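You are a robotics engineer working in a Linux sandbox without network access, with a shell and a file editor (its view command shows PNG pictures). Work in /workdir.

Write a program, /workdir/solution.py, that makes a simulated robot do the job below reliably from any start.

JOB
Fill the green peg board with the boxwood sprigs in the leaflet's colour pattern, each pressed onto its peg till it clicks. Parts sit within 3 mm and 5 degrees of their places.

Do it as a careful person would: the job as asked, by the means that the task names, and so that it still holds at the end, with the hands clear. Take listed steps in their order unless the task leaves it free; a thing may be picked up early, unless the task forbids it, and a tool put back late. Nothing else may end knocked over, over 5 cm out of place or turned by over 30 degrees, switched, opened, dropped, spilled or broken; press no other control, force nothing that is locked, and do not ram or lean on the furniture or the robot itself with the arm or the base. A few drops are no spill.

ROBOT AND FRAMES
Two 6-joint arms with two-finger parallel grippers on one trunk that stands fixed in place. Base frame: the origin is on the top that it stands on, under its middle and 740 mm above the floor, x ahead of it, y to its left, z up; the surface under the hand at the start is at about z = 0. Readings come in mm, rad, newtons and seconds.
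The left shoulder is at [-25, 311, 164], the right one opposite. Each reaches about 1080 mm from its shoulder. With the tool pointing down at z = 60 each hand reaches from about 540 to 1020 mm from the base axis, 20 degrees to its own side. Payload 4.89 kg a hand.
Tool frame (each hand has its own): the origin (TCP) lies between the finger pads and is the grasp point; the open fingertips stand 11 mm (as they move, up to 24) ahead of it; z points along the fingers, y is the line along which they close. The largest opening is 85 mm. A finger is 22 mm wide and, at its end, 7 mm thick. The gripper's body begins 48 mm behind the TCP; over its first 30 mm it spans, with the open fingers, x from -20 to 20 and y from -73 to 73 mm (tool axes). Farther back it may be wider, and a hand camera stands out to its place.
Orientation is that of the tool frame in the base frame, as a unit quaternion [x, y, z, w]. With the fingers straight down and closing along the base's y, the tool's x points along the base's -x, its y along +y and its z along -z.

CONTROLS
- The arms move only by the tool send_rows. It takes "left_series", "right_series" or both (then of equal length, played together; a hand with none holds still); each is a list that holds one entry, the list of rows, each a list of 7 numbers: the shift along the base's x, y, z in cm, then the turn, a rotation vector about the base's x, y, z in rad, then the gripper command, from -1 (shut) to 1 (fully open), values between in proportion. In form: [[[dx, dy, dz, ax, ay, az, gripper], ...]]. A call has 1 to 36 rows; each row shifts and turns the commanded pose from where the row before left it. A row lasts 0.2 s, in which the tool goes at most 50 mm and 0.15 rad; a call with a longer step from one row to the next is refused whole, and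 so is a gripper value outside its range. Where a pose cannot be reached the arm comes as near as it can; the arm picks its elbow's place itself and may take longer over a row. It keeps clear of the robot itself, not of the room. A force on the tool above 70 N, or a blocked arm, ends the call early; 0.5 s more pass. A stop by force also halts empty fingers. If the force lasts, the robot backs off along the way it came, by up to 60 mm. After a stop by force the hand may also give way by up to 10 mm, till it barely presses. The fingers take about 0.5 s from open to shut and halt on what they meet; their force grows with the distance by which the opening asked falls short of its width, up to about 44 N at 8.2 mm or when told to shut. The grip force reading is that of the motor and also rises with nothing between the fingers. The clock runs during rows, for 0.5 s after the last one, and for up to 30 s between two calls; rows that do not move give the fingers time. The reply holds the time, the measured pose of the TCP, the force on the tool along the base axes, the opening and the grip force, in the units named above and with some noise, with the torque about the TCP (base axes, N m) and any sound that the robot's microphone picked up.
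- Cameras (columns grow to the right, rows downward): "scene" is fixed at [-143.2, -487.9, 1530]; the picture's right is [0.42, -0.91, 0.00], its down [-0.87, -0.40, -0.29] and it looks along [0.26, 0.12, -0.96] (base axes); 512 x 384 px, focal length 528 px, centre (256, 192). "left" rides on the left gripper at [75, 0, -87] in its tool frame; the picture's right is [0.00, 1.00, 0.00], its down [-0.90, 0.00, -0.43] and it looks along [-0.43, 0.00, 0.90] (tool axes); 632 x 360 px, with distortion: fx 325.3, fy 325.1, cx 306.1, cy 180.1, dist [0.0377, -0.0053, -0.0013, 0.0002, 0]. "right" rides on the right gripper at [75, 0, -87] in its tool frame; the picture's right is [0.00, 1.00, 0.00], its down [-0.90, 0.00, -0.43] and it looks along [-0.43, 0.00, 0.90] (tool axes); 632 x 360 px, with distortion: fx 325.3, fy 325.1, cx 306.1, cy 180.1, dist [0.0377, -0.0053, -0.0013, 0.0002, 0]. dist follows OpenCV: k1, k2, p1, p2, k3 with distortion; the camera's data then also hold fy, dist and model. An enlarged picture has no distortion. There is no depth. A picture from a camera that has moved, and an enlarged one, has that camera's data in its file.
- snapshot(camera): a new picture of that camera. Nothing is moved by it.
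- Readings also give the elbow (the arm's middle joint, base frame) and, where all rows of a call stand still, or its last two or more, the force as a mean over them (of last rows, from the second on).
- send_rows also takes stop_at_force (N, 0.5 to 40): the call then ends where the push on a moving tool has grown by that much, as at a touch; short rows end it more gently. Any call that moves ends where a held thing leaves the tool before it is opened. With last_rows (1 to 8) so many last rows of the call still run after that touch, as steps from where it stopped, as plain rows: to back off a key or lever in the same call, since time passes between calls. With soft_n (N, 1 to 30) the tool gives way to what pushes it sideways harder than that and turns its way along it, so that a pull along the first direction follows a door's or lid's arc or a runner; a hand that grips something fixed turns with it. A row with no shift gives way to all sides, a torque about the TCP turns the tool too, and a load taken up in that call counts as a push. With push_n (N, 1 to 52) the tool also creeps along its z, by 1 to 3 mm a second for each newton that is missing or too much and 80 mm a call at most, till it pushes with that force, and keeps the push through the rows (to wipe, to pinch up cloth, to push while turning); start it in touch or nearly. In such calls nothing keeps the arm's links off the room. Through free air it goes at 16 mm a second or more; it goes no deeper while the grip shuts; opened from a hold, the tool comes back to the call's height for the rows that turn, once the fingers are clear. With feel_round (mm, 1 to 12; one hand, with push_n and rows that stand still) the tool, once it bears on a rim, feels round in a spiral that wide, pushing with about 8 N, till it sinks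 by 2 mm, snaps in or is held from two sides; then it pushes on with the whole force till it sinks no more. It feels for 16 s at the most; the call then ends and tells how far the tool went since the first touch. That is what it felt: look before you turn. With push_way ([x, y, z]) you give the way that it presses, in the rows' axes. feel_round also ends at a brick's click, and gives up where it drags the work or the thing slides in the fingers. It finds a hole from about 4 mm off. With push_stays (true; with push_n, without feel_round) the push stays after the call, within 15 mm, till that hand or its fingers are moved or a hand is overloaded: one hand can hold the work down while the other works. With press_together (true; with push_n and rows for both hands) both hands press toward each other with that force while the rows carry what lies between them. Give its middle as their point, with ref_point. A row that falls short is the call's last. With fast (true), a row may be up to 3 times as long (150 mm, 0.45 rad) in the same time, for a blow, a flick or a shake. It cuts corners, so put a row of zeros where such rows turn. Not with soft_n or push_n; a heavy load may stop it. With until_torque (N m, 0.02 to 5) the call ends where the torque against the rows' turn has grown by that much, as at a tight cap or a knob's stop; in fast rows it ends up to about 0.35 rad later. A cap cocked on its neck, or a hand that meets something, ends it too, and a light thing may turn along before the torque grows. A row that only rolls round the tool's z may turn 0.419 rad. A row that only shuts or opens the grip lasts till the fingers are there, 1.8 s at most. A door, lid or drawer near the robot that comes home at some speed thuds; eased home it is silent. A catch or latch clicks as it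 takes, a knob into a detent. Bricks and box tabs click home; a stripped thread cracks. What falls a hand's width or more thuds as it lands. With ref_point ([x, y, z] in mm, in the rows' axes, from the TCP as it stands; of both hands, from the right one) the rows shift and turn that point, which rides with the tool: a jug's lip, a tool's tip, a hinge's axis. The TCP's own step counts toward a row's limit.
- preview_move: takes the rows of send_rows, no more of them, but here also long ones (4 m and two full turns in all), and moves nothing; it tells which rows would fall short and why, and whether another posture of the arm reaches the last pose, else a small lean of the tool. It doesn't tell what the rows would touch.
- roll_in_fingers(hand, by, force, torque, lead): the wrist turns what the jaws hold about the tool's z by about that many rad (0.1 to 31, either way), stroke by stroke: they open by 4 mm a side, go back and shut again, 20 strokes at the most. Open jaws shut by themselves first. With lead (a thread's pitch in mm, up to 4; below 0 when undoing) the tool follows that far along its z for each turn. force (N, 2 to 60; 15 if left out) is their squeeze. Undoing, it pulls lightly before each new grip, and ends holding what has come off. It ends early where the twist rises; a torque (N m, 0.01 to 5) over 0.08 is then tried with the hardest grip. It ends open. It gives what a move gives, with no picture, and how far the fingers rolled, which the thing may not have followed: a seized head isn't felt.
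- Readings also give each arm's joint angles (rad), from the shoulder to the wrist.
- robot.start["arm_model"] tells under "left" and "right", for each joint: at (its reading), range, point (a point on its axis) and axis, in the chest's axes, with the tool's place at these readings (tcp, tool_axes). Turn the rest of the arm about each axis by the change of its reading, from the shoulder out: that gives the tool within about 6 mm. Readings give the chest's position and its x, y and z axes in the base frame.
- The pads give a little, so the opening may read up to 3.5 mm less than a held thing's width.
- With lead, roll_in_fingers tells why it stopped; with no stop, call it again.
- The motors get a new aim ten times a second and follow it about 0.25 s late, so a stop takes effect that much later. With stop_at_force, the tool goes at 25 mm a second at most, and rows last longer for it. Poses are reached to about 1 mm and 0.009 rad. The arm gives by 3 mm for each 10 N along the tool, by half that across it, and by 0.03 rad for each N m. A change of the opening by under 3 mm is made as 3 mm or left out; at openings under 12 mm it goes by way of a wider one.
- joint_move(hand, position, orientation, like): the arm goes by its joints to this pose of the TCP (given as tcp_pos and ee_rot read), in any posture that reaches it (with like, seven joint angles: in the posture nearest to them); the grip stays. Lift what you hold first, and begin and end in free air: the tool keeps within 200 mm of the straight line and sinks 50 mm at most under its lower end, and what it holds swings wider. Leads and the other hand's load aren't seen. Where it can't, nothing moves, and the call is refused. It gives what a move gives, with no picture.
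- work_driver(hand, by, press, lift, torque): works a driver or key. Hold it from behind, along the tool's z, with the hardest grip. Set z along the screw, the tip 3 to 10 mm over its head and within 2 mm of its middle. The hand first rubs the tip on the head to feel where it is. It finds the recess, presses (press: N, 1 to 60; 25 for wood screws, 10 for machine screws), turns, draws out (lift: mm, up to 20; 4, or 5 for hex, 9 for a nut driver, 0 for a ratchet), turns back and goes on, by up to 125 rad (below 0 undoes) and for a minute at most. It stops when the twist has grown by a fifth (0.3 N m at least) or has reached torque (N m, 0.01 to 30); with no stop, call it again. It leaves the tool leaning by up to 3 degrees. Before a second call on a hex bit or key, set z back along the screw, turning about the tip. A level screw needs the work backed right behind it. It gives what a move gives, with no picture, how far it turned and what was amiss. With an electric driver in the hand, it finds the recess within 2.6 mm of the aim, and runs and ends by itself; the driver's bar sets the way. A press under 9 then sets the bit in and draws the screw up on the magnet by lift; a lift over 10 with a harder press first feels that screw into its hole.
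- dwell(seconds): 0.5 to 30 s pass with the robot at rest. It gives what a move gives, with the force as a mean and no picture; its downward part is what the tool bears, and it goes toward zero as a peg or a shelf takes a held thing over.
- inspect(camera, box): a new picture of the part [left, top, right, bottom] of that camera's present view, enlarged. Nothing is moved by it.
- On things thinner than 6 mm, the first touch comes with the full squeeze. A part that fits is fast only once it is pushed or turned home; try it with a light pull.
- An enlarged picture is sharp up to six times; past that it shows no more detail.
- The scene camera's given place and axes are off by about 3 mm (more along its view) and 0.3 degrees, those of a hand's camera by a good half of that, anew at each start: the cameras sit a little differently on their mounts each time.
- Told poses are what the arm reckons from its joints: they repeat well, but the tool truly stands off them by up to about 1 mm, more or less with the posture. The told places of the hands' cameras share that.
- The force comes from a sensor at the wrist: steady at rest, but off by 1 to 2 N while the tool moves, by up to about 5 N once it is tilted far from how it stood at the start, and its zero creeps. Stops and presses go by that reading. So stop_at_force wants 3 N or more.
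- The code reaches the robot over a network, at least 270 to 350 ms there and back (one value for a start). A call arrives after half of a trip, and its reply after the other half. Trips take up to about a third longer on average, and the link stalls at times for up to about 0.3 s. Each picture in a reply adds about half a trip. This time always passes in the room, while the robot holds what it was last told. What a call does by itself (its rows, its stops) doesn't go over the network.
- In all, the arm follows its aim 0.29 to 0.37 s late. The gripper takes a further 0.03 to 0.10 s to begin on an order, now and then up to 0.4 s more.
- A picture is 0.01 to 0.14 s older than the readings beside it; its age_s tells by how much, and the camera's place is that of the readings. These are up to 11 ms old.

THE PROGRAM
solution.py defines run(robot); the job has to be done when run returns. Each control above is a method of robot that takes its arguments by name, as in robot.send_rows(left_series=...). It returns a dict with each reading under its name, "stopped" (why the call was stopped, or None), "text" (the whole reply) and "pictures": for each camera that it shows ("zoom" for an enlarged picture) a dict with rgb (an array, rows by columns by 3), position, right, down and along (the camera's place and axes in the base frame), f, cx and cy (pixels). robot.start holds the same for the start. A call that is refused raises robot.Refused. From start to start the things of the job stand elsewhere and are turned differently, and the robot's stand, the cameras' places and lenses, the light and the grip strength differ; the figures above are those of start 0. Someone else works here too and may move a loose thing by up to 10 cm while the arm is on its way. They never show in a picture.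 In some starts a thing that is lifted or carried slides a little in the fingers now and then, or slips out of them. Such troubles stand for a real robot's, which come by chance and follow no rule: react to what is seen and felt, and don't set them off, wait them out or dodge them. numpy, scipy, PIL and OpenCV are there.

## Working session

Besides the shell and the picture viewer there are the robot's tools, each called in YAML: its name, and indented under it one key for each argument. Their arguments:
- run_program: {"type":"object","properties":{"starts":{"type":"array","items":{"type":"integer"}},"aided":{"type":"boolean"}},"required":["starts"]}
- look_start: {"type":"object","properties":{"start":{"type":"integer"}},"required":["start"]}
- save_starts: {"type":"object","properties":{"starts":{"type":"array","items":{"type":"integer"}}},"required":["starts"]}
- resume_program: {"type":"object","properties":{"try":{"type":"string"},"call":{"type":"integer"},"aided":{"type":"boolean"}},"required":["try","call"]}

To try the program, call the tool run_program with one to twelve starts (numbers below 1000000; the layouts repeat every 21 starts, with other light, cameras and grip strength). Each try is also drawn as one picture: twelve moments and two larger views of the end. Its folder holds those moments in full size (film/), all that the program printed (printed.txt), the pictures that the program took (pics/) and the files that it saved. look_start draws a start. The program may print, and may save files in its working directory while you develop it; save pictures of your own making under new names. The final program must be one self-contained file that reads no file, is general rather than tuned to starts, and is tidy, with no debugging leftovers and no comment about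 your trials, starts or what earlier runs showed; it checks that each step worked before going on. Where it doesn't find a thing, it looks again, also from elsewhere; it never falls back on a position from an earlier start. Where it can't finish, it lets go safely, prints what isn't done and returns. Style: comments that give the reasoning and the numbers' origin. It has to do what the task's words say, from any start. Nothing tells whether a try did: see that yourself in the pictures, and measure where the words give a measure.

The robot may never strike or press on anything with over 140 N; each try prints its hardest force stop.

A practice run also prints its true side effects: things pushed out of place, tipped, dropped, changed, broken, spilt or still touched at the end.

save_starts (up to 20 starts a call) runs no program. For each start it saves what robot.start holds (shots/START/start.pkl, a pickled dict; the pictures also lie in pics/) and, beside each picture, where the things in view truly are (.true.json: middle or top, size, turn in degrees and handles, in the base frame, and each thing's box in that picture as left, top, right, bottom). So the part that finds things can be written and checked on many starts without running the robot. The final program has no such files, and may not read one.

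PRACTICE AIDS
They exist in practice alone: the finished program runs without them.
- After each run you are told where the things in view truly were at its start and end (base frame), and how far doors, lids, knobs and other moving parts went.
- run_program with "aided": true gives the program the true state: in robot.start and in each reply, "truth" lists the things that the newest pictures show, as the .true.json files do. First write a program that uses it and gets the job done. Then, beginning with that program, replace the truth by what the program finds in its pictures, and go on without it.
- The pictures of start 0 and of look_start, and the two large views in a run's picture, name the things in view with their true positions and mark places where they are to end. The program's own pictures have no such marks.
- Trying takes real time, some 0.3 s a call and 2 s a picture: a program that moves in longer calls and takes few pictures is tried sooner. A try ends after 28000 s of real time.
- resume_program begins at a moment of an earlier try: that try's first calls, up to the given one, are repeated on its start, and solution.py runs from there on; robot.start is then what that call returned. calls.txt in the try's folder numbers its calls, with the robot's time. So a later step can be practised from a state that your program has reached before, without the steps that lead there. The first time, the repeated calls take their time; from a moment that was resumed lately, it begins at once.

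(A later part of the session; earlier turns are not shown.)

```bash
cd /workdir; cat build.sh; wc -l src/*; cat src/a_vision.py
```

```text
#!/bin/sh
# build.sh [dev]: src/*.py -> solution.py
cd /workdir; cat src/a_vision.py src/b_arm.py src/c_job.py > solution.py
[ "$1" = dev ] && cat src/z_debug.py $2 >> solution.py
python3 -m py_compile solution.py && rm -rf __pycache__ && wc -l solution.py
  420 src/a_vision.py
  200 src/b_arm.py
  741 src/c_job.py
   56 src/z_debug.py
 1417 total
"""Fill the peg board with boxwood sprigs in the leaflet's colour pattern.

The right arm does all the work; the left one is only moved out of its way.

1. Read the pattern off the leaflet, find the board and the sprigs, and calibrate the hand
   camera on the pegs.
2. For each peg, in the order of the leaflet's steps: look closely at a sprig of its colour,
   squeeze the sprig's top from two sides so that it sits on a known axis, carry it over,
   sight the peg again, feel the sprig onto it and press till it clicks.
3. Look over the board and mend what is missing.

Lengths are in mm, angles in rad, forces in N; places are in the base frame.
"""
import re
from dataclasses import dataclass
from itertools import product

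import cv2
import numpy as np
from scipy import ndimage
from scipy.optimize import least_squares
from scipy.spatial.transform import Rotation

# The board, measured in calibrated pictures. Its own x runs across the rows, away from the reader.
BOARD_SIDE = 250.0
BOARD_TOP = 16.0
PEG_TOP = 27.0
PEG_PROFILE = ((16.0, 3.2), (23.5, 3.0), (27.0, 1.4))       # (height, radius)
PEGS = np.array([(47.2 * (2 - row), 57.4 * ((count - 1) / 2 - k))
                 for row, count in enumerate((4, 3, 4, 3, 4)) for k in range(count)])

# A sprig, measured by touch: a wide body with a narrow top on it, both soft.
SPRIG_RADIUS = 25.0
SPRIG_HEIGHT = 46.0
SHOULDER = 30.5                 # height of the body
OUTLINE_HEIGHT = 16.0           # where it is widest, so where its outline from above lies
TOP_WIDTH = 23.0                # the top at rest; the full grip squashes it to about 16.5
# Its surface in stereo pictures (height, radius): the foot's disc, the ring of leaves, the top.
SPRIG_PROFILE = ((1.5, 0), (1.5, 12), (3, 5), (11, 7), (13, 22), (21, 22), (27, 13), (33, 7), (41, 9), (42, 0))
# How it can come to rest (tilt, and how much lower its middle then is): on its foot, on the rims
# of the foot and the leaves, or on the leaves and the top.
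RESTS = ((0.0, 0), (np.radians(48), -1), (np.radians(124), 2))

# The leaflet is an A3 sheet on a stand. Its own origin is the middle of the lower edge and its x
# runs away from the reader. The "from above" panel is a dark square at the lower right.
SHEET_WIDTH = 420.0
SHEET_LENGTH = 300.0
SHEET_LEAN = np.radians(61)
STAND_DEPTH = 193.0
PANEL_SIDE = 103.0
PANEL_MIDDLE = (64.0, -134.0)   # up the slope, to the left


class GiveUp(Exception):
    """The job cannot be carried on."""


def heading(angle):
    return np.array([np.cos(angle), np.sin(angle)])


def turned(points, angle):
    """Turn points about the vertical."""
    c, s = heading(angle)
    return np.asarray(points, float) @ np.array([[c, s], [-s, c]])


def at_height(points, z):
    points = np.asarray(points, float)
    return np.concatenate([points, np.broadcast_to(z, points.shape[:-1])[..., None]], -1)


def grid_round(middle, half, step):
    """A square grid of table places, indexed [x, y]."""
    ticks = np.arange(-half, half + step / 2, step)
    return np.stack(np.meshgrid(middle[0] + ticks, middle[1] + ticks, indexing="ij"), -1)


def ramp(value, low, high):
    return np.clip((value - low) / (high - low), 0, 1)


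def blurred(image, sigma):
    return cv2.GaussianBlur(image, (0, 0), sigma)


def ring_mean(image, inner, outer):
    """The mean of an image over a ring round each pixel."""
    ticks = np.arange(-int(outer) - 1, int(outer) + 2)
    radius = np.hypot(ticks[:, None], ticks)
    ring = np.clip(outer + 0.5 - radius, 0, 1) * np.clip(radius + 1 - inner, 0, 1)
    return cv2.filter2D(image.astype(np.float32), -1, ring / ring.sum())


def tints(rgb):
    """Greenness and yellowness, both 0 for grey. The added 8 calms the grain in dark pixels."""
    red, green, blue = np.moveaxis(rgb, -1, 0)
    return (green - red) / (green + red + 8), (green - blue) / (green + blue + 8)


def colour_name(rgb):
    """Sprigs measure (greenness, yellowness): green (0.4, 0.7), yellow (0, 0.8), white (0, 0.05)."""
    greenness, yellowness = tints(rgb)
    return "green" if greenness > 0.12 else "yellow" if yellowness > 0.35 else "white"


def grey_gain(picture):
    """Channel gains that turn the table, which is most of the near-grey pixels, neutral."""
    rgb = blurred(np.asarray(picture["rgb"], np.float32), 1.5)
    greenness, yellowness = tints(rgb)
    table = np.median(rgb[(abs(greenness) < 0.12) & (abs(yellowness) < 0.17) & (rgb[..., 1] > 50)], 0)
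    return (table[1] / table).astype(np.float32)


class View:
    """A picture and its camera. mount is the error of the told camera pose: a shift and a turn."""

    def __init__(self, picture, gain, mount, holding=False):
        self.picture = picture
        self.holding = holding
        self.rgb = np.asarray(picture["rgb"], np.float32) * gain
        self.lens = np.array([[picture["f"], 0, picture["cx"]],
                              [0, picture.get("fy", picture["f"]), picture["cy"]], [0, 0, 1]], float)
        self.distortion = np.array(picture.get("dist", np.zeros(5)), float)
        self.set_mount(mount)

    def set_mount(self, mount):
        told = np.array([self.picture[axis] for axis in ("right", "down", "along")], float)
        self.eye = self.picture["position"] + mount[:3] @ told
        self.axes = Rotation.from_rotvec(mount[3:]).as_matrix().T @ told

    def slopes(self, points):
        """Where points lie in the picture of an ideal camera with focal length 1."""
        local = (points - self.eye) @ self.axes.T
        return np.clip(local[..., :2] / np.maximum(local[..., 2:], 1), -1.5, 1.5)

    def pixels(self, points):
        x, y = np.moveaxis(self.slopes(points), -1, 0)
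        k1, k2, p1, p2, k3 = self.distortion
        r2 = x * x + y * y
        radial = 1 + r2 * (k1 + r2 * (k2 + r2 * k3))
        bent = np.stack([x * radial + 2 * p1 * x * y + p2 * (r2 + 2 * x * x),
                         y * radial + 2 * p2 * x * y + p1 * (r2 + 2 * y * y)], -1)
        return bent * np.diag(self.lens)[:2] + self.lens[:2, 2]

    def shows(self, points):
        """Which points lie in the picture and not behind the fingers or the sprig in them."""
        pixels = self.pixels(points)
        inside = ((pixels >= 0) & (pixels <= np.array(self.rgb.shape[1::-1]) - 1)).all(-1)
        x, y = np.moveaxis(self.slopes(points), -1, 0)
        if self.holding:
            return inside & (y < np.where(abs(x) < 0.25, -0.12, 0.12))
        # The open fingers are two wedges that rise from the picture's lower corners.
        fingers = (y > 0.12) & (abs(x) > 0.3) & ((abs(x) < 0.34 + 1.15 * y) | (y > 0.38))
        return inside & ~fingers

    def sample(self, points):
        """The picture's colours at a grid of points."""
        pixels = self.pixels(points).astype(np.float32)
        return cv2.remap(self.rgb, pixels[..., 0], pixels[..., 1], cv2.INTER_LINEAR,
                         borderMode=cv2.BORDER_REPLICATE)


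@dataclass
class Leaflet:
    place: np.ndarray
    yaw: float

    def on_sheet(self, spots):
        """The points at (up the slope, to the left) on the printed side."""
        spots = np.asarray(spots, float)
        flat = turned(spots * (np.cos(SHEET_LEAN), 1), self.yaw) + self.place
        return at_height(flat, 2 + spots[..., 0] * np.sin(SHEET_LEAN))

    def on_panel(self, spots):
        """The points of the panel that picture these spots of the board."""
        return self.on_sheet(np.asarray(spots) * PANEL_SIDE / BOARD_SIDE + PANEL_MIDDLE)

    def footprint(self):
        return self.place + turned([(x, y * SHEET_WIDTH / 2) for x in (0, STAND_DEPTH) for y in (-1, 1)],
                                   self.yaw)

    def distance(self, points):
        """How far points are outside the wedge that the sheet and its stand fill."""
        x, y = np.moveaxis(turned(points[..., :2] - self.place, -self.yaw), -1, 0)
        z = points[..., 2]
        across = np.max([z * np.cos(SHEET_LEAN) - x * np.sin(SHEET_LEAN), x - STAND_DEPTH,
                         z - SHEET_LENGTH * np.sin(SHEET_LEAN) - 4], 0)
        return np.hypot(np.maximum(across, 0), np.maximum(abs(y) - SHEET_WIDTH / 2, 0))

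    def hides(self, eye, points):
        """Which points are seen through the sheet, where the printed sprigs would mislead."""
        origin, up, left = self.on_sheet([(0, 0), (1, 0), (0, 1)])
        up, left = up - origin, left - origin
        normal = np.cross(up, left)
        rays = points - eye
        with np.errstate(divide="ignore", invalid="ignore"):
            hit = eye - origin + rays * (((origin - eye) @ normal) / (rays @ normal))[..., None]
        return ((abs(hit @ left) < SHEET_WIDTH / 2 + 3)
                & (abs(hit @ up - SHEET_LENGTH / 2) < SHEET_LENGTH / 2 + 3))


def find_leaflet(view):
    """The leaflet's pose from its panel: the one dark quadrangle that fits a square of that size."""
    green = blurred(view.rgb[..., 1], 0.7)
    paper = cv2.dilate(green, np.ones((61, 61), np.uint8))
    dark = cv2.morphologyEx((green < 0.55 * paper).astype(np.uint8), cv2.MORPH_OPEN, np.ones((3, 3), np.uint8))
    count, labels, stats, _ = cv2.connectedComponentsWithStats(dark, connectivity=4)
    corners = BOARD_SIDE / 2 * np.array([(1, 1), (1, -1), (-1, -1), (-1, 1)])
    best, least = None, 0.025       # the other, skewed drawings misfit by over 5 % of their size
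    for label in range(1, count):
        if not 800 < stats[label, cv2.CC_STAT_AREA] < 30000:
            continue
        hull = cv2.convexHull(cv2.findNonZero((labels == label).astype(np.uint8)))
        size = cv2.arcLength(hull, True) / 4
        quad = cv2.approxPolyDP(hull, 0.1 * size, True)[:, 0].astype(float)
        if len(quad) != 4:
            continue
        # The camera hangs upside down: the panel's upper left corner is the picture's lower right.
        offsets = quad - quad.mean(0)
        quad = quad[np.argsort(np.arctan2(offsets[:, 1], offsets[:, 0]) % (2 * np.pi))]
        yaw = np.arctan2(view.axes[2, 1], view.axes[2, 0])
        guess = np.r_[view.eye[:2] + 250 * heading(yaw), yaw]
        fit = least_squares(lambda q: (view.pixels(Leaflet(q[:2], q[2]).on_panel(corners)) - quad).ravel(),
                            guess, x_scale=(100, 100, 1))
        misfit = np.sqrt(np.mean(fit.fun ** 2)) / size
        if misfit < least:
            best, least = Leaflet(fit.x[:2], fit.x[2]), misfit
    return best


def read_pattern(view, leaflet):
    """The colour of each peg's sprig in the panel."""
    return [colour_name(view.sample(leaflet.on_panel(grid_round(peg, 12, 2))).mean((0, 1))) for peg in PEGS]


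@dataclass
class Board:
    place: np.ndarray
    yaw: float

    def pegs(self):
        return self.place + turned(PEGS, self.yaw)

    def distance(self, places):
        """How far places lie outside the board's outline; negative inside."""
        return abs(turned(places - self.place, -self.yaw)).max(-1) - BOARD_SIDE / 2


def find_board(views, leaflet, middle):
    """The board's outline: the dull green square. Its yaw is known up to quarter turns."""
    step = 3.0
    grid = grid_round(middle, 540, step)
    points = at_height(grid, BOARD_TOP)
    votes = np.zeros(grid.shape[:2])
    for view in views:
        greenness, yellowness = tints(blurred(view.sample(points), 1))
        # The board measures 0.06 to 0.16 and 0.26 to 0.42; the table is at 0 in both.
        dull_green = (greenness > 0.025) & (yellowness > 0.13)
        votes += np.where(dull_green, 1, -0.7) * (view.shows(points) & ~leaflet.hides(view.eye, points))
    # An opening wider than a sprig leaves the board alone.
    solid = ndimage.binary_fill_holes(ndimage.binary_closing(votes > 0, np.ones((3, 3))))
    solid = ndimage.binary_opening(solid, np.ones((21, 21)))
    labels, count = ndimage.label(solid)
    for label in range(1, count + 1):
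        place, sides, degrees = cv2.minAreaRect(grid[labels == label].astype(np.float32))
        if all(abs(side - BOARD_SIDE) < 30 for side in sides):
            return Board(np.array(place), np.radians(degrees))
    return None


def find_peg(view, guess, reach):
    """The foot of a peg within reach of a guess, by its outline as seen from this camera."""
    step = 0.25
    lean = (guess - view.eye[:2]) / (view.eye[2] - BOARD_TOP)
    half = np.ceil(6 + (PEG_TOP - BOARD_TOP) * np.abs(lean).max())
    points = at_height(grid_round(guess, half + reach, step), BOARD_TOP)
    if not view.shows(at_height(grid_round(guess, half, half), BOARD_TOP)).all():
        return None
    offsets = grid_round((0, 0), half, step)
    outline = np.zeros(offsets.shape[:2], np.float32)
    for z in np.arange(BOARD_TOP, PEG_TOP + 0.1, 0.5):
        radius = np.interp(z, *zip(*PEG_PROFILE))
        away = np.linalg.norm(offsets - lean * (z - BOARD_TOP), axis=-1)
        outline = np.maximum(outline, ramp(radius - away, -0.3, 0.3).astype(np.float32))
    # In green minus blue a peg stands out from the board on its lit and its shaded side alike.
    rgb = view.sample(points)
    vivid = rgb[..., 1] - rgb[..., 2]
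    match = cv2.matchTemplate(np.minimum(vivid, 1.9 * np.median(vivid)), outline, cv2.TM_CCOEFF_NORMED)
    i, j = np.unravel_index(match.argmax(), match.shape)
    if match[i, j] < 0.7 or not (0 < i < len(match) - 1 and 0 < j < len(match) - 1):
        return None
    crest = [(c - a) / (2 * (2 * b - a - c) + 1e-9) for a, b, c in (match[i - 1:i + 2, j], match[i, j - 1:j + 2])]
    return guess - reach + step * (np.array([i, j]) + crest)


@dataclass(eq=False)
class Sprig:
    place: np.ndarray
    colour: str
    score: float
    failures: int = 0


def leafiness(rgb, step):
    """1 on foliage, 0 on the table or the board: by a strong tint or, for white leaves, by roughness."""
    _, yellowness = tints(blurred(rgb, 1.5 / step))
    level = np.log(rgb.mean(-1) + 12)
    roughness = blurred(abs(blurred(level, 1.4 / step) - blurred(level, 4 / step)), 3 / step)
    # Sprigs have a roughness of 0.08 to 0.23, the table of about 0.02.
    return ramp(yellowness, 0.42, 0.56), ramp(roughness, 0.05, 0.1)


def colour_at(view, middle):
    """The colour of the upright sprig with this middle."""
    return colour_name(view.sample(at_height(grid_round(middle, 12, 1), middle[2] + 8)).mean((0, 1)))


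def find_sprigs(view, leaflet, middle, half, step):
    """The sprigs in a square of the table: discs of foliage with little of it round them."""
    grid = grid_round(middle, half, step)
    points = at_height(grid, OUTLINE_HEIGHT)
    rgb = view.sample(points)
    seen = view.shows(points) & ~leaflet.hides(view.eye, points)
    whole = ring_mean(seen, 0, 24 / step) > 0.97
    mean = ring_mean(rgb, 0, 17 / step)
    greenness, yellowness = tints(mean)
    tinted, rough = leafiness(rgb, step)
    # Shade can tint the board as strongly as a leaf, and an edge is rough too, but only along a line.
    tinted_disc = (yellowness > 0.48) & (greenness > -0.06) & (ring_mean(rough, 0, 17 / step) > 0.35)
    # A white ring with a dark hole is as rough as white foliage, but has no green leaves round its rim.
    specks = ring_mean(ramp(tints(blurred(rgb, 1 / step))[0] - greenness, 0.03, 0.12), 10 / step, 25 / step)
    white_disc = (abs(yellowness - 0.08) < 0.2) & (abs(greenness) < 0.1) & (specks > 0.02)
    sprigs = []
    for foliage, radius, fitting, least in ((tinted, 23, tinted_disc, 0.5), (rough, 25, white_disc, 0.66)):
        foliage = foliage * seen
        score = ring_mean(foliage, 0, radius / step) - ring_mean(foliage, (radius + 5) / step, (radius + 13) / step)
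        peaks = (score == ndimage.maximum_filter(score, int(40 / step))) & (score > least) & whole & fitting
        for i, j in np.argwhere(peaks):
            if all(np.linalg.norm(grid[i, j] - other.place) > 35 for other in sprigs):
                sprigs.append(Sprig(grid[i, j], colour_name(mean[i, j]), float(score[i, j])))
    return sprigs


def relief(views, middle, half, step):
    """The surface over a square of the table, by stereo: for each place the point at whose height
    the pictures' fine patterns agree best, and how well they agree there (1 at the most)."""
    grid = grid_round(middle, half, step)
    heights = np.arange(0, 100, 2 * step)
    agreements = []
    for z in heights:
        points = at_height(grid, z)
        patterns = []
        for view in views:
            level = np.log(view.sample(points)[..., 1] + 12)
            level -= blurred(level, 3)
            patterns.append(view.shows(points) * level / np.sqrt(blurred(level ** 2, 2) + 0.015 ** 2))
        products = sum(patterns) ** 2 - sum(pattern ** 2 for pattern in patterns)
        agreements.append(blurred(products, 2) / (len(views) * (len(views) - 1)))
    return at_height(grid, heights[np.argmax(agreements, 0)]), np.max(agreements, 0)


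@dataclass
class Stray:
    """A sprig that may lie anyhow: its middle, and its axis from the foot to the top."""
    middle: np.ndarray
    axis: np.ndarray


def fit_stray(points, weights, guess):
    """The resting pose near a guess that puts most stereo points on the sprig's surface."""
    drawing = np.ones((200, 200), np.uint8)         # 2 px a mm; rows from 50 mm below the middle
    outline = np.array([(2 * radius, 2 * (height - SPRIG_HEIGHT / 2 + 50)) for height, radius in SPRIG_PROFILE])
    cv2.polylines(drawing, [outline.round().astype(np.int32)], False, 0)
    nearness = np.exp(-(ndimage.distance_transform_edt(drawing) / 2 / 2.5) ** 2 / 2)
    middles = at_height(grid_round(guess, 10, 2).reshape(-1, 2), guess[2])
    best, most = None, -1
    for tilt, sink in RESTS:
        offsets = points - (middles - (0, 0, sink))[:, None]
        squares = (offsets ** 2).sum(-1)
        for azimuth in np.radians(range(0, 360, 15) if tilt else [0]):
            axis = np.r_[np.sin(tilt) * heading(azimuth), np.cos(tilt)]
            along = offsets @ axis
            cells = np.clip([2 * (along + 50), 2 * np.sqrt(abs(squares - along ** 2))], 0, 199).round().astype(int)
            scores = nearness[cells[0], cells[1]] @ weights
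            if scores.max() > most:
                best, most = Stray(middles[scores.argmax()] - (0, 0, sink), axis), scores.max()
    return best


def find_strays(views, board, leaflet, feet, middle, half, step):
    """Heaps of foliage other than the upright sprigs with these feet, the plainest first."""
    if len(views) < 3:
        return []
    points, agreement = relief(views, middle, half, step)
    places, z = points[..., :2], points[..., 2]
    # What is known: the table, the board with its pegs, and a roomy cone over each sprig.
    known = np.where(board.distance(places) < 8, PEG_TOP + 3, 12.0)
    for foot in feet:
        beyond_top = np.maximum(np.linalg.norm(places - foot[:2], axis=-1) - TOP_WIDTH / 2, 0)
        known = np.maximum(known, foot[2] + SPRIG_HEIGHT + 6 - beyond_top)
    heap = (agreement > 0.3) & (z > known) & ~leaflet.hides(views[0].eye, points)
    # Strongly tinted leaves make up 14 % or more even of a white sprig.
    leafy = ring_mean(heap & (tints(views[0].sample(points))[1] > 0.42), 0, SPRIG_RADIUS / step) > 0.06
    strays = []
    while len(strays) < 4:
        # A sprig fills 60 % or more of this disc; the blur finds the middle where it fills all.
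        cover = ring_mean(heap, 0, 18 / step)
        bulk = blurred(np.float32(heap * np.minimum(z - known + 10, 30)), 10 / step) * (leafy & (cover > 0.45))
        if not bulk.any():
            break
        peak = places[np.unravel_index(bulk.argmax(), bulk.shape)]
        away = np.linalg.norm(places - peak, axis=-1)
        # On the board it may lie on pegs or on other sprigs, so its height has to be measured.
        top = np.percentile(z[heap & (away < 20)], 85) if board.distance(peak) < 15 else 0
        guess = at_height(peak, max(top - 17, SPRIG_HEIGHT / 2))
        near = heap & (away < 36)
        strays.append(fit_stray(points[near][::3], agreement[near][::3], guess))
        heap &= (away > 20) & (np.linalg.norm(places - strays[-1].middle[:2], axis=-1) > 30)
    return strays
```

```bash
cd /workdir; cat src/b_arm.py
```

```text
# A pose is (x, y, z, yaw, lean): where the foot of a gripped sprig is, or would be, and how the
# hand stands over it. At yaw 0 the fingers close along y and the camera is on the -x side; a
# positive lean swings the hand about the closing line so that the camera comes to the top.
FINGERTIPS = 24.0               # ahead of the TCP when nearly shut
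FINGER_HALF_WIDTH = 11.0
GRIP_HEIGHT = SHOULDER + 2      # of the fingertips over the foot: just clear of the body
PADS = np.array([0.0, 0.0, 12.0])   # where a fallen sprig's middle is gripped
CAMERA = np.array([75.0, 0.0, -87.0])
FULLY_OPEN = 85.0

# Balls (x, y, z, radius) in the tool frame that enclose fingers, knuckles, body and camera.
HAND_BALLS = np.array([(0, side * y, z, radius) for side in (-1, 1)
                       for y, z, radius in ((22, 5, 17), (38, -30, 22), (50, -62, 24))]
                      + [(0, 0, z, 45) for z in (-100, -140, -185)] + [(75, 0, -100, 35)], float)
# The wrist, from the arm model: its middle behind the TCP, its two offsets and its housings' size.
WRIST_BEHIND, WRIST_LINK, WRIST_ASIDE, WRIST_RADIUS = 242.0, 100.0, 134.0, 60.0


def pose_at(place, z, yaw, lean):
    return np.array([place[0], place[1], z, yaw, lean], float)


def raised(pose, z):
    return pose_at(pose, z, *pose[3:])


def tool_turn(yaw, lean):
    return Rotation.from_euler("ZY", [yaw, lean + np.pi])


def foot_in_tool(lean, above=0.0):
    """Where an upright sprig's foot, or a point above it, lies in a hand that grips with this lean.

    A leaning finger reaches lowest with one corner, so the sprig's axis is put 4 mm from it."""
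    aside = -7 * np.clip(lean / np.radians(28), -1, 1)
    drop = GRIP_HEIGHT - above + (FINGER_HALF_WIDTH - abs(aside)) * abs(np.sin(lean))
    return np.array([aside - drop * np.sin(lean), 0, FINGERTIPS + drop * np.cos(lean)])


def tool_frame(pose):
    """The TCP and the tool's turn at a pose."""
    turn = tool_turn(*pose[3:])
    return pose[:3] - turn.apply(foot_in_tool(pose[4])), turn


def eye_at(pose):
    tcp, turn = tool_frame(pose)
    return tcp + turn.apply(CAMERA)


def sighting(point, z, yaw, lean, angle):
    """The pose at height z whose camera sees a point at this angle from the tool's z."""
    eye = eye_at(pose_at((0, 0), z, yaw, lean))
    ray = tool_turn(yaw, lean).apply([-np.sin(angle), 0, np.cos(angle)])
    return pose_at(point[:2] - (eye + ray * (point[2] - eye[2]) / ray[2])[:2], z, yaw, lean)


def steps_along(start, path, step, turn_step):
    """Poses along straight legs, with the TCP's steps no longer than given."""
    poses = []
    for end in path:
        turning = np.linalg.norm(end[3:] - start[3:])
        length = np.linalg.norm(end[:3] - start[:3]) + 65 * abs(end[4] - start[4]) + 30 * abs(end[3] - start[3])
        count = int(max(length / step, turning / turn_step)) + 1
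        poses += [start + (end - start) * k / count for k in range(1, count + 1)]
        start = end
    return poses


class Arm:
    """One arm, moved by poses. Rows are relative, so it keeps track of what was last commanded."""

    def __init__(self, robot, side):
        self.robot, self.side = robot, side
        self.base = np.array(robot.start["arm_model"][side]["point"][0][:2], float)
        self.reply = robot.start
        self.opening = FULLY_OPEN
        self.sounds = ""
        self.pose = np.zeros(5)
        self.resync()

    def read(self, name):
        return np.array(self.reply[f"{self.side}_{name}"], float)

    def measured(self):
        return self.read("tcp_pos"), Rotation.from_quat(self.read("ee_rot"))

    def where(self, point_in_tool):
        tcp, turn = self.measured()
        return tcp + turn.apply(point_in_tool)

    def width(self):
        return float(self.read("grip_width"))

    def support(self):
        """The upward force on the tool."""
        return float(self.read("wrist_force")[2])

    def resync(self):
        """Take the measured pose as the commanded one, as the robot does after a stop."""
        self.aim = self.measured()
        across, closing, _ = self.aim[1].as_matrix().T
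        yaw = np.arctan2(-closing[0], closing[1])
        yaw += 2 * np.pi * np.round((self.pose[3] - yaw) / (2 * np.pi))
        lean = np.arctan2(across[2], -across[:2] @ heading(yaw))
        self.pose = np.r_[self.where(foot_in_tool(lean)), yaw, lean]

    def bearing(self, place):
        return np.arctan2(*(place[:2] - self.base)[::-1])

    def radius(self, place):
        return np.linalg.norm(place[:2] - self.base)

    def rows_to(self, poses):
        rows, (tcp, turn) = [], self.aim
        for next_tcp, next_turn in map(tool_frame, poses):
            rows.append(np.r_[(next_tcp - tcp) / 10, (next_turn * turn.inv()).as_rotvec(),
                              2 * self.opening / FULLY_OPEN - 1].tolist())
            tcp, turn = next_tcp, next_turn
        return rows

    def send(self, rows, **options):
        self.reply = self.robot.send_rows(**{f"{self.side}_series": [rows]}, **options)
        self.sounds += str(self.reply.get("heard") or "")
        if self.reply["stopped"]:
            self.resync()
        return not self.reply["stopped"]

    def move(self, path, step=40.0, **options):
        """Go through the poses; False if the robot stopped on the way."""
        poses, start = [], self.pose
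        for end in path:
            # A row of rest at each corner keeps the lagging arm from cutting it.
            poses += steps_along(start, [end], step, 0.13) + [end]
            start = end
        for first in range(0, len(poses), 36):
            part = poses[first:first + 36]
            if not self.send(self.rows_to(part), **options):
                return False
            self.pose, self.aim = part[-1], tool_frame(part[-1])
            # An arm that can't reach a pose ends short without a word. Under load it gives 0.3 mm/N.
            if np.linalg.norm(self.measured()[0] - self.aim[0]) > 8 + 0.4 * np.linalg.norm(self.read("wrist_force")):
                self.resync()
                return False
        return True

    def arrive(self, path, step=40.0):
        """Move through free air and make sure of the end: a stop can leave the command offset."""
        for _ in range(3):
            if not self.move(path, step):
                return False
            tcp, turn = self.measured()
            shift, twist = tcp - self.aim[0], (turn * self.aim[1].inv()).as_rotvec()
            if np.linalg.norm(shift) < 2 and np.linalg.norm(twist) < 0.02:
                # Half of what is left goes into the next rows, so that no offset builds up.
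                self.aim = self.aim[0] + shift / 2, Rotation.from_rotvec(twist / 2) * self.aim[1]
                return True
            self.resync()
            path = path[-1:]
        return False

    def grip(self, opening):
        """Set the fingers, the arm at rest; gives the width that they came to."""
        self.opening = opening
        self.send([[0.0] * 6 + [2 * opening / FULLY_OPEN - 1]] * 2)
        return self.width()

    def snag(self, path):
        """The first pose on a path that the robot would not reach, or None. Its preview knows the
        joints and its own body, but not the room."""
        step, poses = 30.0, None
        while poses is None or len(poses) > 36:
            poses = steps_along(self.pose, path, step, step / 150)
            step *= 1.3
        try:
            reply = self.robot.preview_move(**{f"{self.side}_series": [self.rows_to(poses)]})
        except self.robot.Refused:
            return poses[0]
        row = re.search(r"row (\d+)", str(reply.get(f"{self.side} hand would fall short")))
        return poses[int(row[1]) - 1] if row else None

    def balls(self, pose):
        """Centres and radii of balls round the hand and the wrist; None if the arm can't stand so."""
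        tcp, turn = tool_frame(pose)
        along = turn.apply([0, 0, 1])
        wrist = tcp - WRIST_BEHIND * along
        if self.radius(wrist) < WRIST_ASIDE + 30:
            return None
        swing = self.bearing(wrist) - np.arcsin(WRIST_ASIDE / self.radius(wrist))
        aside = np.r_[heading(swing + np.pi / 2), 0]
        link = np.cross(along, aside)
        knuckle = wrist - WRIST_LINK * link / np.linalg.norm(link)
        forearm_end = knuckle - WRIST_ASIDE * aside
        # From the shoulder, 164 mm up, the arm stretches to 817 mm and folds to 140; joint 6 ends at 3.05.
        if not 140 < np.hypot(self.radius(forearm_end), forearm_end[2] - 164) < 790 or abs(swing - pose[3]) > 2.75:
            return None
        return (np.vstack([tcp + turn.apply(HAND_BALLS[:, :3]), wrist, knuckle, forearm_end]),
                np.r_[HAND_BALLS[:, 3], [WRIST_RADIUS] * 3])
```

```bash
cd /workdir; sed -n 1,420p src/c_job.py
```

```text
CARRY = 75.0                    # foot height on the way: over the sprigs on the board, which end at 62
HOVER = 85.0                    # foot height for close pictures
HIGH = 345.0                    # over the leaflet
APPROACH_OPENING = 48.0         # 12 mm a side round the top, and still clear of the neighbours
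LOOSE_OPENING = 38.0
BODY_OPENING = 64.0             # 7 mm a side round the leaves
STIFFNESS = 3.0                 # of the arm along the tool, in N/mm
PRESS_LIMIT = 50.0              # push fits need up to 45 N
LEANS = np.radians([0, 15, 28, 38, 50, 62])     # past 62 degrees the hand would brush other sprigs
# How near the arm's base axis a sprig can be gripped with these leans, from the robot's previews.
NEAREST = (205, 162, 128, 120, 115, 111)
TURNING_ROOM = 232.0            # nearer than this the upright hand can't turn freely
BASE_ROOM = 130.0               # nearer than 123 a sprig catches on the base as it is lifted or lowered
# Survey poses (x and y from the arm's base, yaw and lean in degrees). At a lean of 25 degrees
# the camera looks straight down. The second set looks past whatever hid a sprig in the first.
SURVEYS = (((270, 0, 0, 25), (330, -290, -10, -8), (10, -270, -88, 25), (50, 270, 80, 25),
            (170, 470, 65, 15), (210, 560, 60, 5), (330, 430, 10, -8)),
           ((330, 560, 20, -15), (170, 400, 100, -5), (200, 200, 45, 25), (300, 130, 0, 10),
            (300, -130, 0, 10), (200, -200, -45, 25), (340, -380, 0, -18), (90, -370, -75, 15)))
# The socket finds the peg from about 1.8 mm off, so tries 2.4 mm apart leave no gap.
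SEARCH = [np.zeros(2)] + [radius * heading(2 * np.pi * k / count)
                          for radius, count in ((2.4, 6), (4.6, 12)) for k in range(count)]


class Job:
    def __init__(self, robot):
        self.robot = robot
        self.arm = Arm(robot, "right")
        self.gain = np.ones(3, np.float32)
        self.mount = np.zeros(6)
        self.leaflet = None
        self.board = None
        self.pattern = []
        self.filled = set()
        self.sprigs = []                # the loose ones
        self.table = []                 # places where things were seen to stand
        self.blanks = []                # places where a close look found no sprig
        self.falls = []                 # places over which a sprig left the fingers
        self.foot = None                # of the held sprig, in the tool frame

    # ---- Moving among the things

    def room_to_base(self, place, lean):
        return self.arm.radius(place) - np.interp(lean, LEANS, NEAREST)

    def leans_for(self, place):
        """The leans that leave some room to the arm's base, the least first."""
        return [lean for lean in LEANS[:-1] if self.room_to_base(place, lean) > 8] + [LEANS[-1]]

    def any_leans(self, place):
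        """These and two leans the other way, which keep the hand off the wall or the leaflet."""
        return sorted(self.leans_for(place) + list(-LEANS[1:3]), key=abs)

    def standing(self):
        """The feet of the sprigs that are known to stand on the table or on their pegs."""
        planted = at_height(self.board.pegs()[list(self.filled)], BOARD_TOP)
        return np.vstack([planted] + [at_height(sprig.place, 0) for sprig in self.sprigs])

    def brushing(self, pose):
        """How deep the hand, but for its fingers, would reach into a standing sprig."""
        centres, radii = self.arm.balls(pose)
        middles = self.standing() + (0, 0, SPRIG_HEIGHT / 2)
        gaps = np.linalg.norm(centres[:, None] - middles, axis=-1) - radii[:, None] - (SPRIG_RADIUS - 3)
        return -gaps[radii > 20].min(initial=0)

    def is_clear(self, pose):
        """Whether the hand, and a sprig in it, keep off the leaflet, the wall and the arm's base."""
        balls = self.arm.balls(pose)
        if balls is None or self.room_to_base(pose, pose[4]) < 0:
            return False
        if self.leaflet is None:
            return True
        centres, radii = balls
        # The wall lies somewhere beyond the farthest thing that stands on the table.
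        wall = max(place[0] for place in self.table)
        sprig = pose[:3] + (0, 0, SPRIG_HEIGHT / 2)
        return ((self.leaflet.distance(centres) > radii + 8).all() and (centres[:, 0] + radii < wall).all()
                and (pose[2] < HOVER / 2 or self.leaflet.distance(sprig) > SPRIG_RADIUS + 3))

    def is_clear_along(self, start, path):
        return all(map(self.is_clear, steps_along(start, path, 20, 0.2)))

    def in_the_open(self, pose):
        """The nearest pose that is well away from the arm's base, the mast and the leaflet."""
        place = pose[:2]
        if self.arm.radius(pose) < 280:
            place = self.arm.base + 280 * heading(self.arm.bearing(pose))
        elif self.leaflet is not None:
            place = (np.clip(pose[0], 230, self.leaflet.footprint()[:, 0].min() - 110), pose[1])
        return pose_at(place, *pose[2:])

    def route(self, goal, then=()):
        """A path to the goal that is clear and in reach, as are the poses that follow it; or None."""
        start = raised(self.arm.pose, max(self.arm.pose[2], CARRY))
        end = raised(goal, max(goal[2], CARRY))
        leave, enter = self.in_the_open(start), self.in_the_open(end)
        hub = pose_at(self.arm.base + (290, 0), max(start[2], end[2]), 0, 0)
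        for vias in ([], [enter], [leave], [leave, enter], [leave, hub, enter],
                     [raised(start, HIGH), raised(hub, HIGH), raised(end, HIGH)]):
            path = [start] * bool(start[2] > self.arm.pose[2]) + vias + [end] + [goal] * bool(end[2] > goal[2])
            if self.is_clear_along(start, vias + [end]):
                snag = self.arm.snag(path + list(then))
                if snag is None:
                    return path
                if np.linalg.norm(snag[:2] - goal[:2]) < 1:
                    break               # the trouble is at the goal itself, whatever the way there
        return None

    def travel(self, path):
        """Follow a route, more slowly with a sprig so that it would not fly far if it slipped."""
        arrived = path is not None and self.arm.arrive(path, 44 if self.foot is None else 30)
        self.still_holds()
        return arrived

    def still_holds(self):
        if self.foot is not None and self.arm.width() < 10:
            self.foot = None
            self.falls.append(self.arm.pose[:2])
        return self.foot is not None

    # ---- Looking

    def view(self):
        picture = self.robot.snapshot(camera="right")["pictures"]["right"]
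        return View(picture, self.gain, self.mount, holding=self.foot is not None)

    def view_from(self, pose):
        if self.foot is None:
            self.arm.opening = FULLY_OPEN
        return self.view() if self.travel(self.route(pose)) else None

    def view_of(self, point, height=HOVER, angle=np.radians(18), leans=(0, 15, 28, -12), yaw=0):
        """A picture of a point, from the pose nearest to the wish that is clear and has a free sight.

        leans and yaw, which counts from the direction away from the arm's base, are in degrees."""
        choices = sorted(product((0, 70), leans, range(-90, 91, 30)),
                         key=lambda choice: choice[0] * 2 + 40 * leans.index(choice[1]) + abs(choice[2] - yaw))
        rim = point + at_height([SPRIG_RADIUS * heading(k) for k in range(7)], 0)
        tries = 0
        for rise, lean, turn in choices:
            pose = sighting(point, height + rise, self.arm.bearing(point) + np.radians(turn), np.radians(lean), angle)
            if self.is_clear(pose) and not self.leaflet.hides(eye_at(pose), rim).any():
                view = self.view_from(pose)
                tries += 1
                if view is not None or tries == 16:
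                    return view
        return None

    def stereo_views(self, point, height):
        """Pictures from nearly straight over a point, about a sixth of their distance apart."""
        first = self.view_of(point, height, np.radians(18), leans=(18, 0, 32, -12))
        if first is None:
            return []
        middle, spread = self.arm.pose, (first.eye[2] - point[2]) / 6
        poses = [pose_at(middle[:2] + spread * heading(middle[3] + k * np.pi / 2), *middle[2:]) for k in range(4)]
        views = [self.view_from(pose) for pose in poses if self.is_clear(pose)]
        return [first] + [view for view in views if view is not None]

    def survey_pose(self, x, y, yaw, lean):
        return pose_at(self.arm.base + (x, y), HIGH, *np.radians([yaw, lean]))

    def survey(self, poses):
        views = (self.view_from(self.survey_pose(*pose)) for pose in poses)
        return [view for view in views if view is not None]

    def read_leaflet(self):
        for y, yaw in ((20, 0), (150, 0), (-110, 0), (300, 10), (-220, -10), (150, 30)):
            view = self.view_from(raised(self.survey_pose(270, y, yaw, -20), HIGH - 60))
            leaflet = view and find_leaflet(view)
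            if leaflet:
                self.leaflet = leaflet
                self.table += list(leaflet.footprint())
                self.pattern = read_pattern(view, leaflet)
                return
        raise GiveUp("the leaflet was not found")

    def note_sprigs(self, view, middle, half, step):
        """Bring the list of loose sprigs up to date with a picture; gives those that it shows."""
        shown = []
        for new in find_sprigs(view, self.leaflet, middle, half, step):
            if any(np.linalg.norm(new.place - peg) < 30 for peg in self.board.pegs()[list(self.filled)]):
                continue
            known = [old for old in self.sprigs if np.linalg.norm(old.place - new.place) < 32]
            if known:
                known[0].place, known[0].colour, known[0].score = new.place, new.colour, new.score
            else:
                new.failures = sum(np.linalg.norm(new.place - blank) < 25 for blank in self.blanks)
                self.sprigs.append(new)
            shown.append(known[0] if known else new)
            self.table.append(new.place + (SPRIG_RADIUS - 8, 0))
        return shown

    def note_survey(self, views):
        for view in views:
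            self.note_sprigs(view, self.arm.base + (300, 140), 630, 2.0)

    def sight_pegs(self, view, board, reach):
        """The free pegs that a picture shows from no more than 35 degrees off the vertical."""
        near = [(index, peg) for index, peg in enumerate(board.pegs()) if index not in self.filled
                and np.linalg.norm(peg - view.eye[:2]) < 0.7 * (view.eye[2] - BOARD_TOP)]
        found = {index: find_peg(view, peg, reach) for index, peg in near}
        return {index: place for index, place in found.items() if place is not None}

    def fit_board(self, board, views, reach, calibrate):
        """Fit the peg lattice, and if asked the camera's mount, to pictures; None if it won't fit."""
        seen = [(view, index, view.slopes(at_height(place, BOARD_TOP)))
                for view in views for index, place in self.sight_pegs(view, board, reach).items()]
        if len(seen) < (20 if calibrate else 1):
            return None

        def misfit(guess):
            """Each term over its expected error: 0.001 rad a peg, 2 mm and 0.004 rad for the mount."""
            pegs = at_height(Board(guess[:2], guess[2]).pegs(), BOARD_TOP)
            mount = guess[3:] if calibrate else self.mount
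            for view in views:
                view.set_mount(mount)
            errors = [(view.slopes(pegs[index]) - slopes) / 0.001 for view, index, slopes in seen]
            return np.r_[np.ravel(errors), (guess[2] - board.yaw) / 0.03, guess[3:6] / 2, guess[6:] / 0.004]

        fit = least_squares(misfit, np.r_[board.place, board.yaw, np.zeros(6)], loss="soft_l1",
                            x_scale=[1, 1, 0.01, 1, 1, 1, 0.005, 0.005, 0.005])
        if np.median(abs(fit.fun[:-7])) > 3:
            return None
        if calibrate:
            self.mount = fit.x[3:]
        return Board(fit.x[:2], fit.x[2])

    def set_up(self, views):
        """Find the board and calibrate the camera: the error of its mount turns with the hand."""
        outline = find_board(views, self.leaflet, self.arm.base + (300, 80))
        if outline is None:
            return False
        spot = self.in_the_open(pose_at(outline.place, HOVER, 0, 0))
        views = [self.view_from(pose_at(spot, z, self.arm.bearing(spot) + yaw, 0))
                 for z, yaw in ((HOVER + 50, -2.5), (HOVER, -1.6), (HOVER + 50, -0.5), (HOVER, 0.5), (HOVER, 1.7))]
        views = [view for view in views if view is not None]
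        # Of the square's four turns, those two face the reader; only one has its pegs in the lattice.
        quarter = np.pi / 2
        first = self.leaflet.yaw - quarter + (outline.yaw - self.leaflet.yaw) % quarter
        boards = [Board(outline.place, yaw) for yaw in (first, first + quarter)]
        board = max(boards, key=lambda board: sum(len(self.sight_pegs(view, board, 10)) for view in views))
        self.board = self.fit_board(board, views, 10, calibrate=True)
        return self.board is not None

    def find_board_again(self):
        """The board is not where it was: take its outline from above, then its free pegs."""
        middle = at_height(self.board.place, BOARD_TOP)
        for shifts in (((0, 0), (70, 0)), ((-60, 60), (0, -90), (90, 0))):
            views = [self.view_of(middle + (*shift, 0), HIGH, np.radians(10)) for shift in shifts]
            outline = find_board([view for view in views if view], self.leaflet, self.board.place)
            if outline:
                turn = (outline.yaw - self.board.yaw + np.pi / 4) % (np.pi / 2) - np.pi / 4
                # The outline is good to about 4 mm, so within that the earlier measure stands.
                moved = np.linalg.norm(outline.place - self.board.place) + 100 * abs(turn) > 6
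                board = Board(outline.place, self.board.yaw + turn) if moved else self.board
                self.board = self.fit_board(board, [view for view in views if view], 10, calibrate=False) or board
                return

    def make_room(self):
        """Slide the board by a peg if its near row is too close to the arm's base."""
        for _ in range(2):
            pegs = self.board.pegs()
            # The presses make the board creep by up to 10 mm in all.
            lack = BASE_ROOM + 11 - min(map(self.arm.radius, pegs))
            if lack < 8:
                return
            # Drawn by a peg on the line through its middle, and ahead of it, the board doesn't turn.
            bearing = self.arm.bearing(self.board.place)
            peg = min(pegs, key=lambda peg: np.linalg.norm(peg - self.board.place - 50 * heading(bearing)))
            for pose in self.grips(peg, BOARD_TOP + 3 - GRIP_HEIGHT, self.leans_for(peg)):
                end = pose_at(peg + lack * heading(bearing), *pose[2:])
                path = self.route(raised(pose, 10), then=[pose, end]) if self.is_clear(end) else None
                if path is not None:
                    self.arm.opening = LOOSE_OPENING
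                    if self.travel(path) and self.arm.move([pose], step=5, stop_at_force=8):
                        self.arm.grip(0)
                        self.arm.move([end], step=3)
                    self.back_off()
                    self.find_board_again()
                    break

    # ---- Gripping

    def grips(self, place, z, leans):
        """Clear gripping poses at a place, those first that face away from the arm's base."""
        for lean in leans:
            # Near the base there is room only for a hand that points at it.
            spread = 120 if self.arm.radius(place) > TURNING_ROOM else 15
            for yaw in np.radians(10 + np.array(sorted(range(-spread, spread + 1, 15), key=abs))):
                pose = pose_at(place, z, self.arm.bearing(place) + yaw, lean)
                if self.is_clear_along(raised(pose, CARRY), [pose]) and not self.brushing(pose):
                    yield pose

    def crossed_grips(self, place, z, lean):
        """Pairs of an upright first squeeze and a final grip at right angles to it."""
        if self.arm.radius(place) < TURNING_ROOM:
            return
        for grip in self.grips(place, z, [lean]):
            for turn in (-np.pi / 2, np.pi / 2):
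                squeeze = pose_at(place, z, grip[3] + turn, 0)
                if self.is_clear_along(raised(squeeze, CARRY), [squeeze, grip]):
                    yield [squeeze, grip]

    def has_room(self, place, lean):
        return next(self.crossed_grips(place, 0, lean), None) is not None

    def pinch(self):
        """Shut the fingers; whether they have a sprig's top between them."""
        return 13 < self.arm.grip(0) < TOP_WIDTH - 2

    def back_off(self):
        """Let go, rise, and forget the hold."""
        self.foot = None
        if self.arm.opening == 0:
            self.arm.grip(LOOSE_OPENING if self.arm.width() < TOP_WIDTH + 3 else BODY_OPENING)
        self.arm.arrive([raised(self.arm.pose, max(self.arm.pose[2], HOVER))])

    def approach(self, choices, above=22):
        """The first choice of gripping poses that is in reach, and the path to a place above them."""
        for _, poses in zip(range(16), choices):
            path = self.route(raised(poses[0], poses[0][2] + above), then=poses + [raised(poses[-1], CARRY)])
            if path is not None:
                return path, poses
        return None

    def take(self, sprig, path, poses):
        """Grip a sprig by its top; each of the poses centres it along one line."""
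        arm = self.arm
        arm.opening = APPROACH_OPENING
        if not (self.travel(path) and arm.move(poses[:1], step=5, stop_at_force=8)):
            self.back_off()
            return False
        lines = []
        for pose in poses:
            if lines:
                arm.grip(LOOSE_OPENING)
            if not ((not lines or arm.move([pose])) and self.pinch()):
                self.back_off()
                return False
            # The top now lies in the plane midway between the pads.
            lines.append((heading(pose[3] + np.pi / 2), arm.where(foot_in_tool(pose[4], SHOULDER + 7))[:2]))
        if len(lines) == 1:
            lines.append((heading(pose[3]), sprig.place))
        axis = np.linalg.solve([normal for normal, _ in lines], [normal @ point for normal, point in lines])
        # Leaning pads draw the soft sprig's foot toward the camera's side, by 1.3 mm on average.
        axis -= 1.3 * np.sign(pose[4]) * heading(pose[3])
        tcp, turn = arm.measured()
        self.foot = turn.inv().apply(at_height(axis, pose[2]) - tcp) * (1, 0, 1)
        self.sprigs.remove(sprig)
        self.draw_from_base(axis)
        return True

    def draw_from_base(self, place):
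        """Take a sprig that was gripped at the foot of the arm's base outward as it first rises."""
        pose, lack = self.arm.pose, BASE_ROOM - self.arm.radius(place)
        if lack > 0:
            end = pose_at(pose[:2] + lack * heading(self.arm.bearing(place)), pose[2] + BOARD_TOP + 4, *pose[3:])
            self.arm.move([end], step=4, stop_at_force=8)

    def free_spots(self, near):
        """Places with room for the hand, between things that stand on the table, nearest first."""
        hull = cv2.convexHull(np.array(self.table, np.float32))
        spots = [spot for spot in grid_round(self.arm.base + (260, 80), 500, 20).reshape(-1, 2)
                 if 270 < self.arm.radius(spot) < 600 and spot[0] > 160 and self.board.distance(spot) > 55
                 and self.leaflet.distance(at_height(spot, 0)) > 90 and np.linalg.norm(spot) > 220
                 and cv2.pointPolygonTest(hull, tuple(map(float, spot)), True) > 0
                 and all(np.linalg.norm(spot - sprig.place) > 75 for sprig in self.sprigs)]
        return sorted(spots, key=lambda spot: np.linalg.norm(spot - near[:2]))

    def put_down(self, lean, next_lean=0.0):
        """Set the held sprig on the table where it can be gripped afresh with next_lean; gives
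        the place, or None if it fell."""
        tried = []
        for spot in self.free_spots(self.arm.pose):
            if len(tried) == 8 or not self.still_holds():
                break
            if any(np.linalg.norm(spot - other) < 60 for other in tried):
                continue
            z = tool_turn(0, lean).apply(foot_in_tool(lean) - self.foot)[2]
            pose = next(self.grips(spot, z, [lean]), None)
            # The sprig will be found a little off the spot, so there has to be room to spare.
            if pose is None or not self.has_room(spot, next_lean) or not self.has_room(spot + (10, 0), next_lean):
                continue
            tried.append(spot)
            if not self.travel(self.route(raised(pose, CARRY), then=[pose])):
                continue
            # A touch higher up than a slid sprig could explain means that something is in the way.
            self.arm.move([raised(pose, z - 3)], step=5, stop_at_force=6)
            if self.still_holds() and self.arm.pose[2] < z + 14:
                place = self.arm.where(self.foot)[:2]
                self.back_off()
                return place
            self.arm.arrive([raised(pose, CARRY)])
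        if self.still_holds():
            raise GiveUp("there is no free place to put a sprig down")
        return None

    def put_aside(self, sprig, next_lean):
        """Stand a sprig that is held by its top on the table again; False if it fell."""
        sprig.place = self.put_down(self.arm.pose[4], next_lean)
        if sprig.place is not None:
            self.sprigs.append(sprig)
        return sprig.place is not None

    def look_closely(self, sprig):
        """Measure a sprig anew just before gripping it, since someone may have moved it."""
        yaw = (0, 60, -60, 90)[sprig.failures % 4]      # past whatever misled the last look
        view = self.view_of(at_height(sprig.place, OUTLINE_HEIGHT), yaw=yaw)
        if view is None:
            return False
        if sprig not in self.note_sprigs(view, sprig.place, 130, 1.0):
            self.sprigs.remove(sprig)
            self.blanks.append(sprig.place)
            return False
        return True

    def choose(self, colour, lean):
        """A loose sprig of this colour, by preference one that can be gripped as needed."""
```

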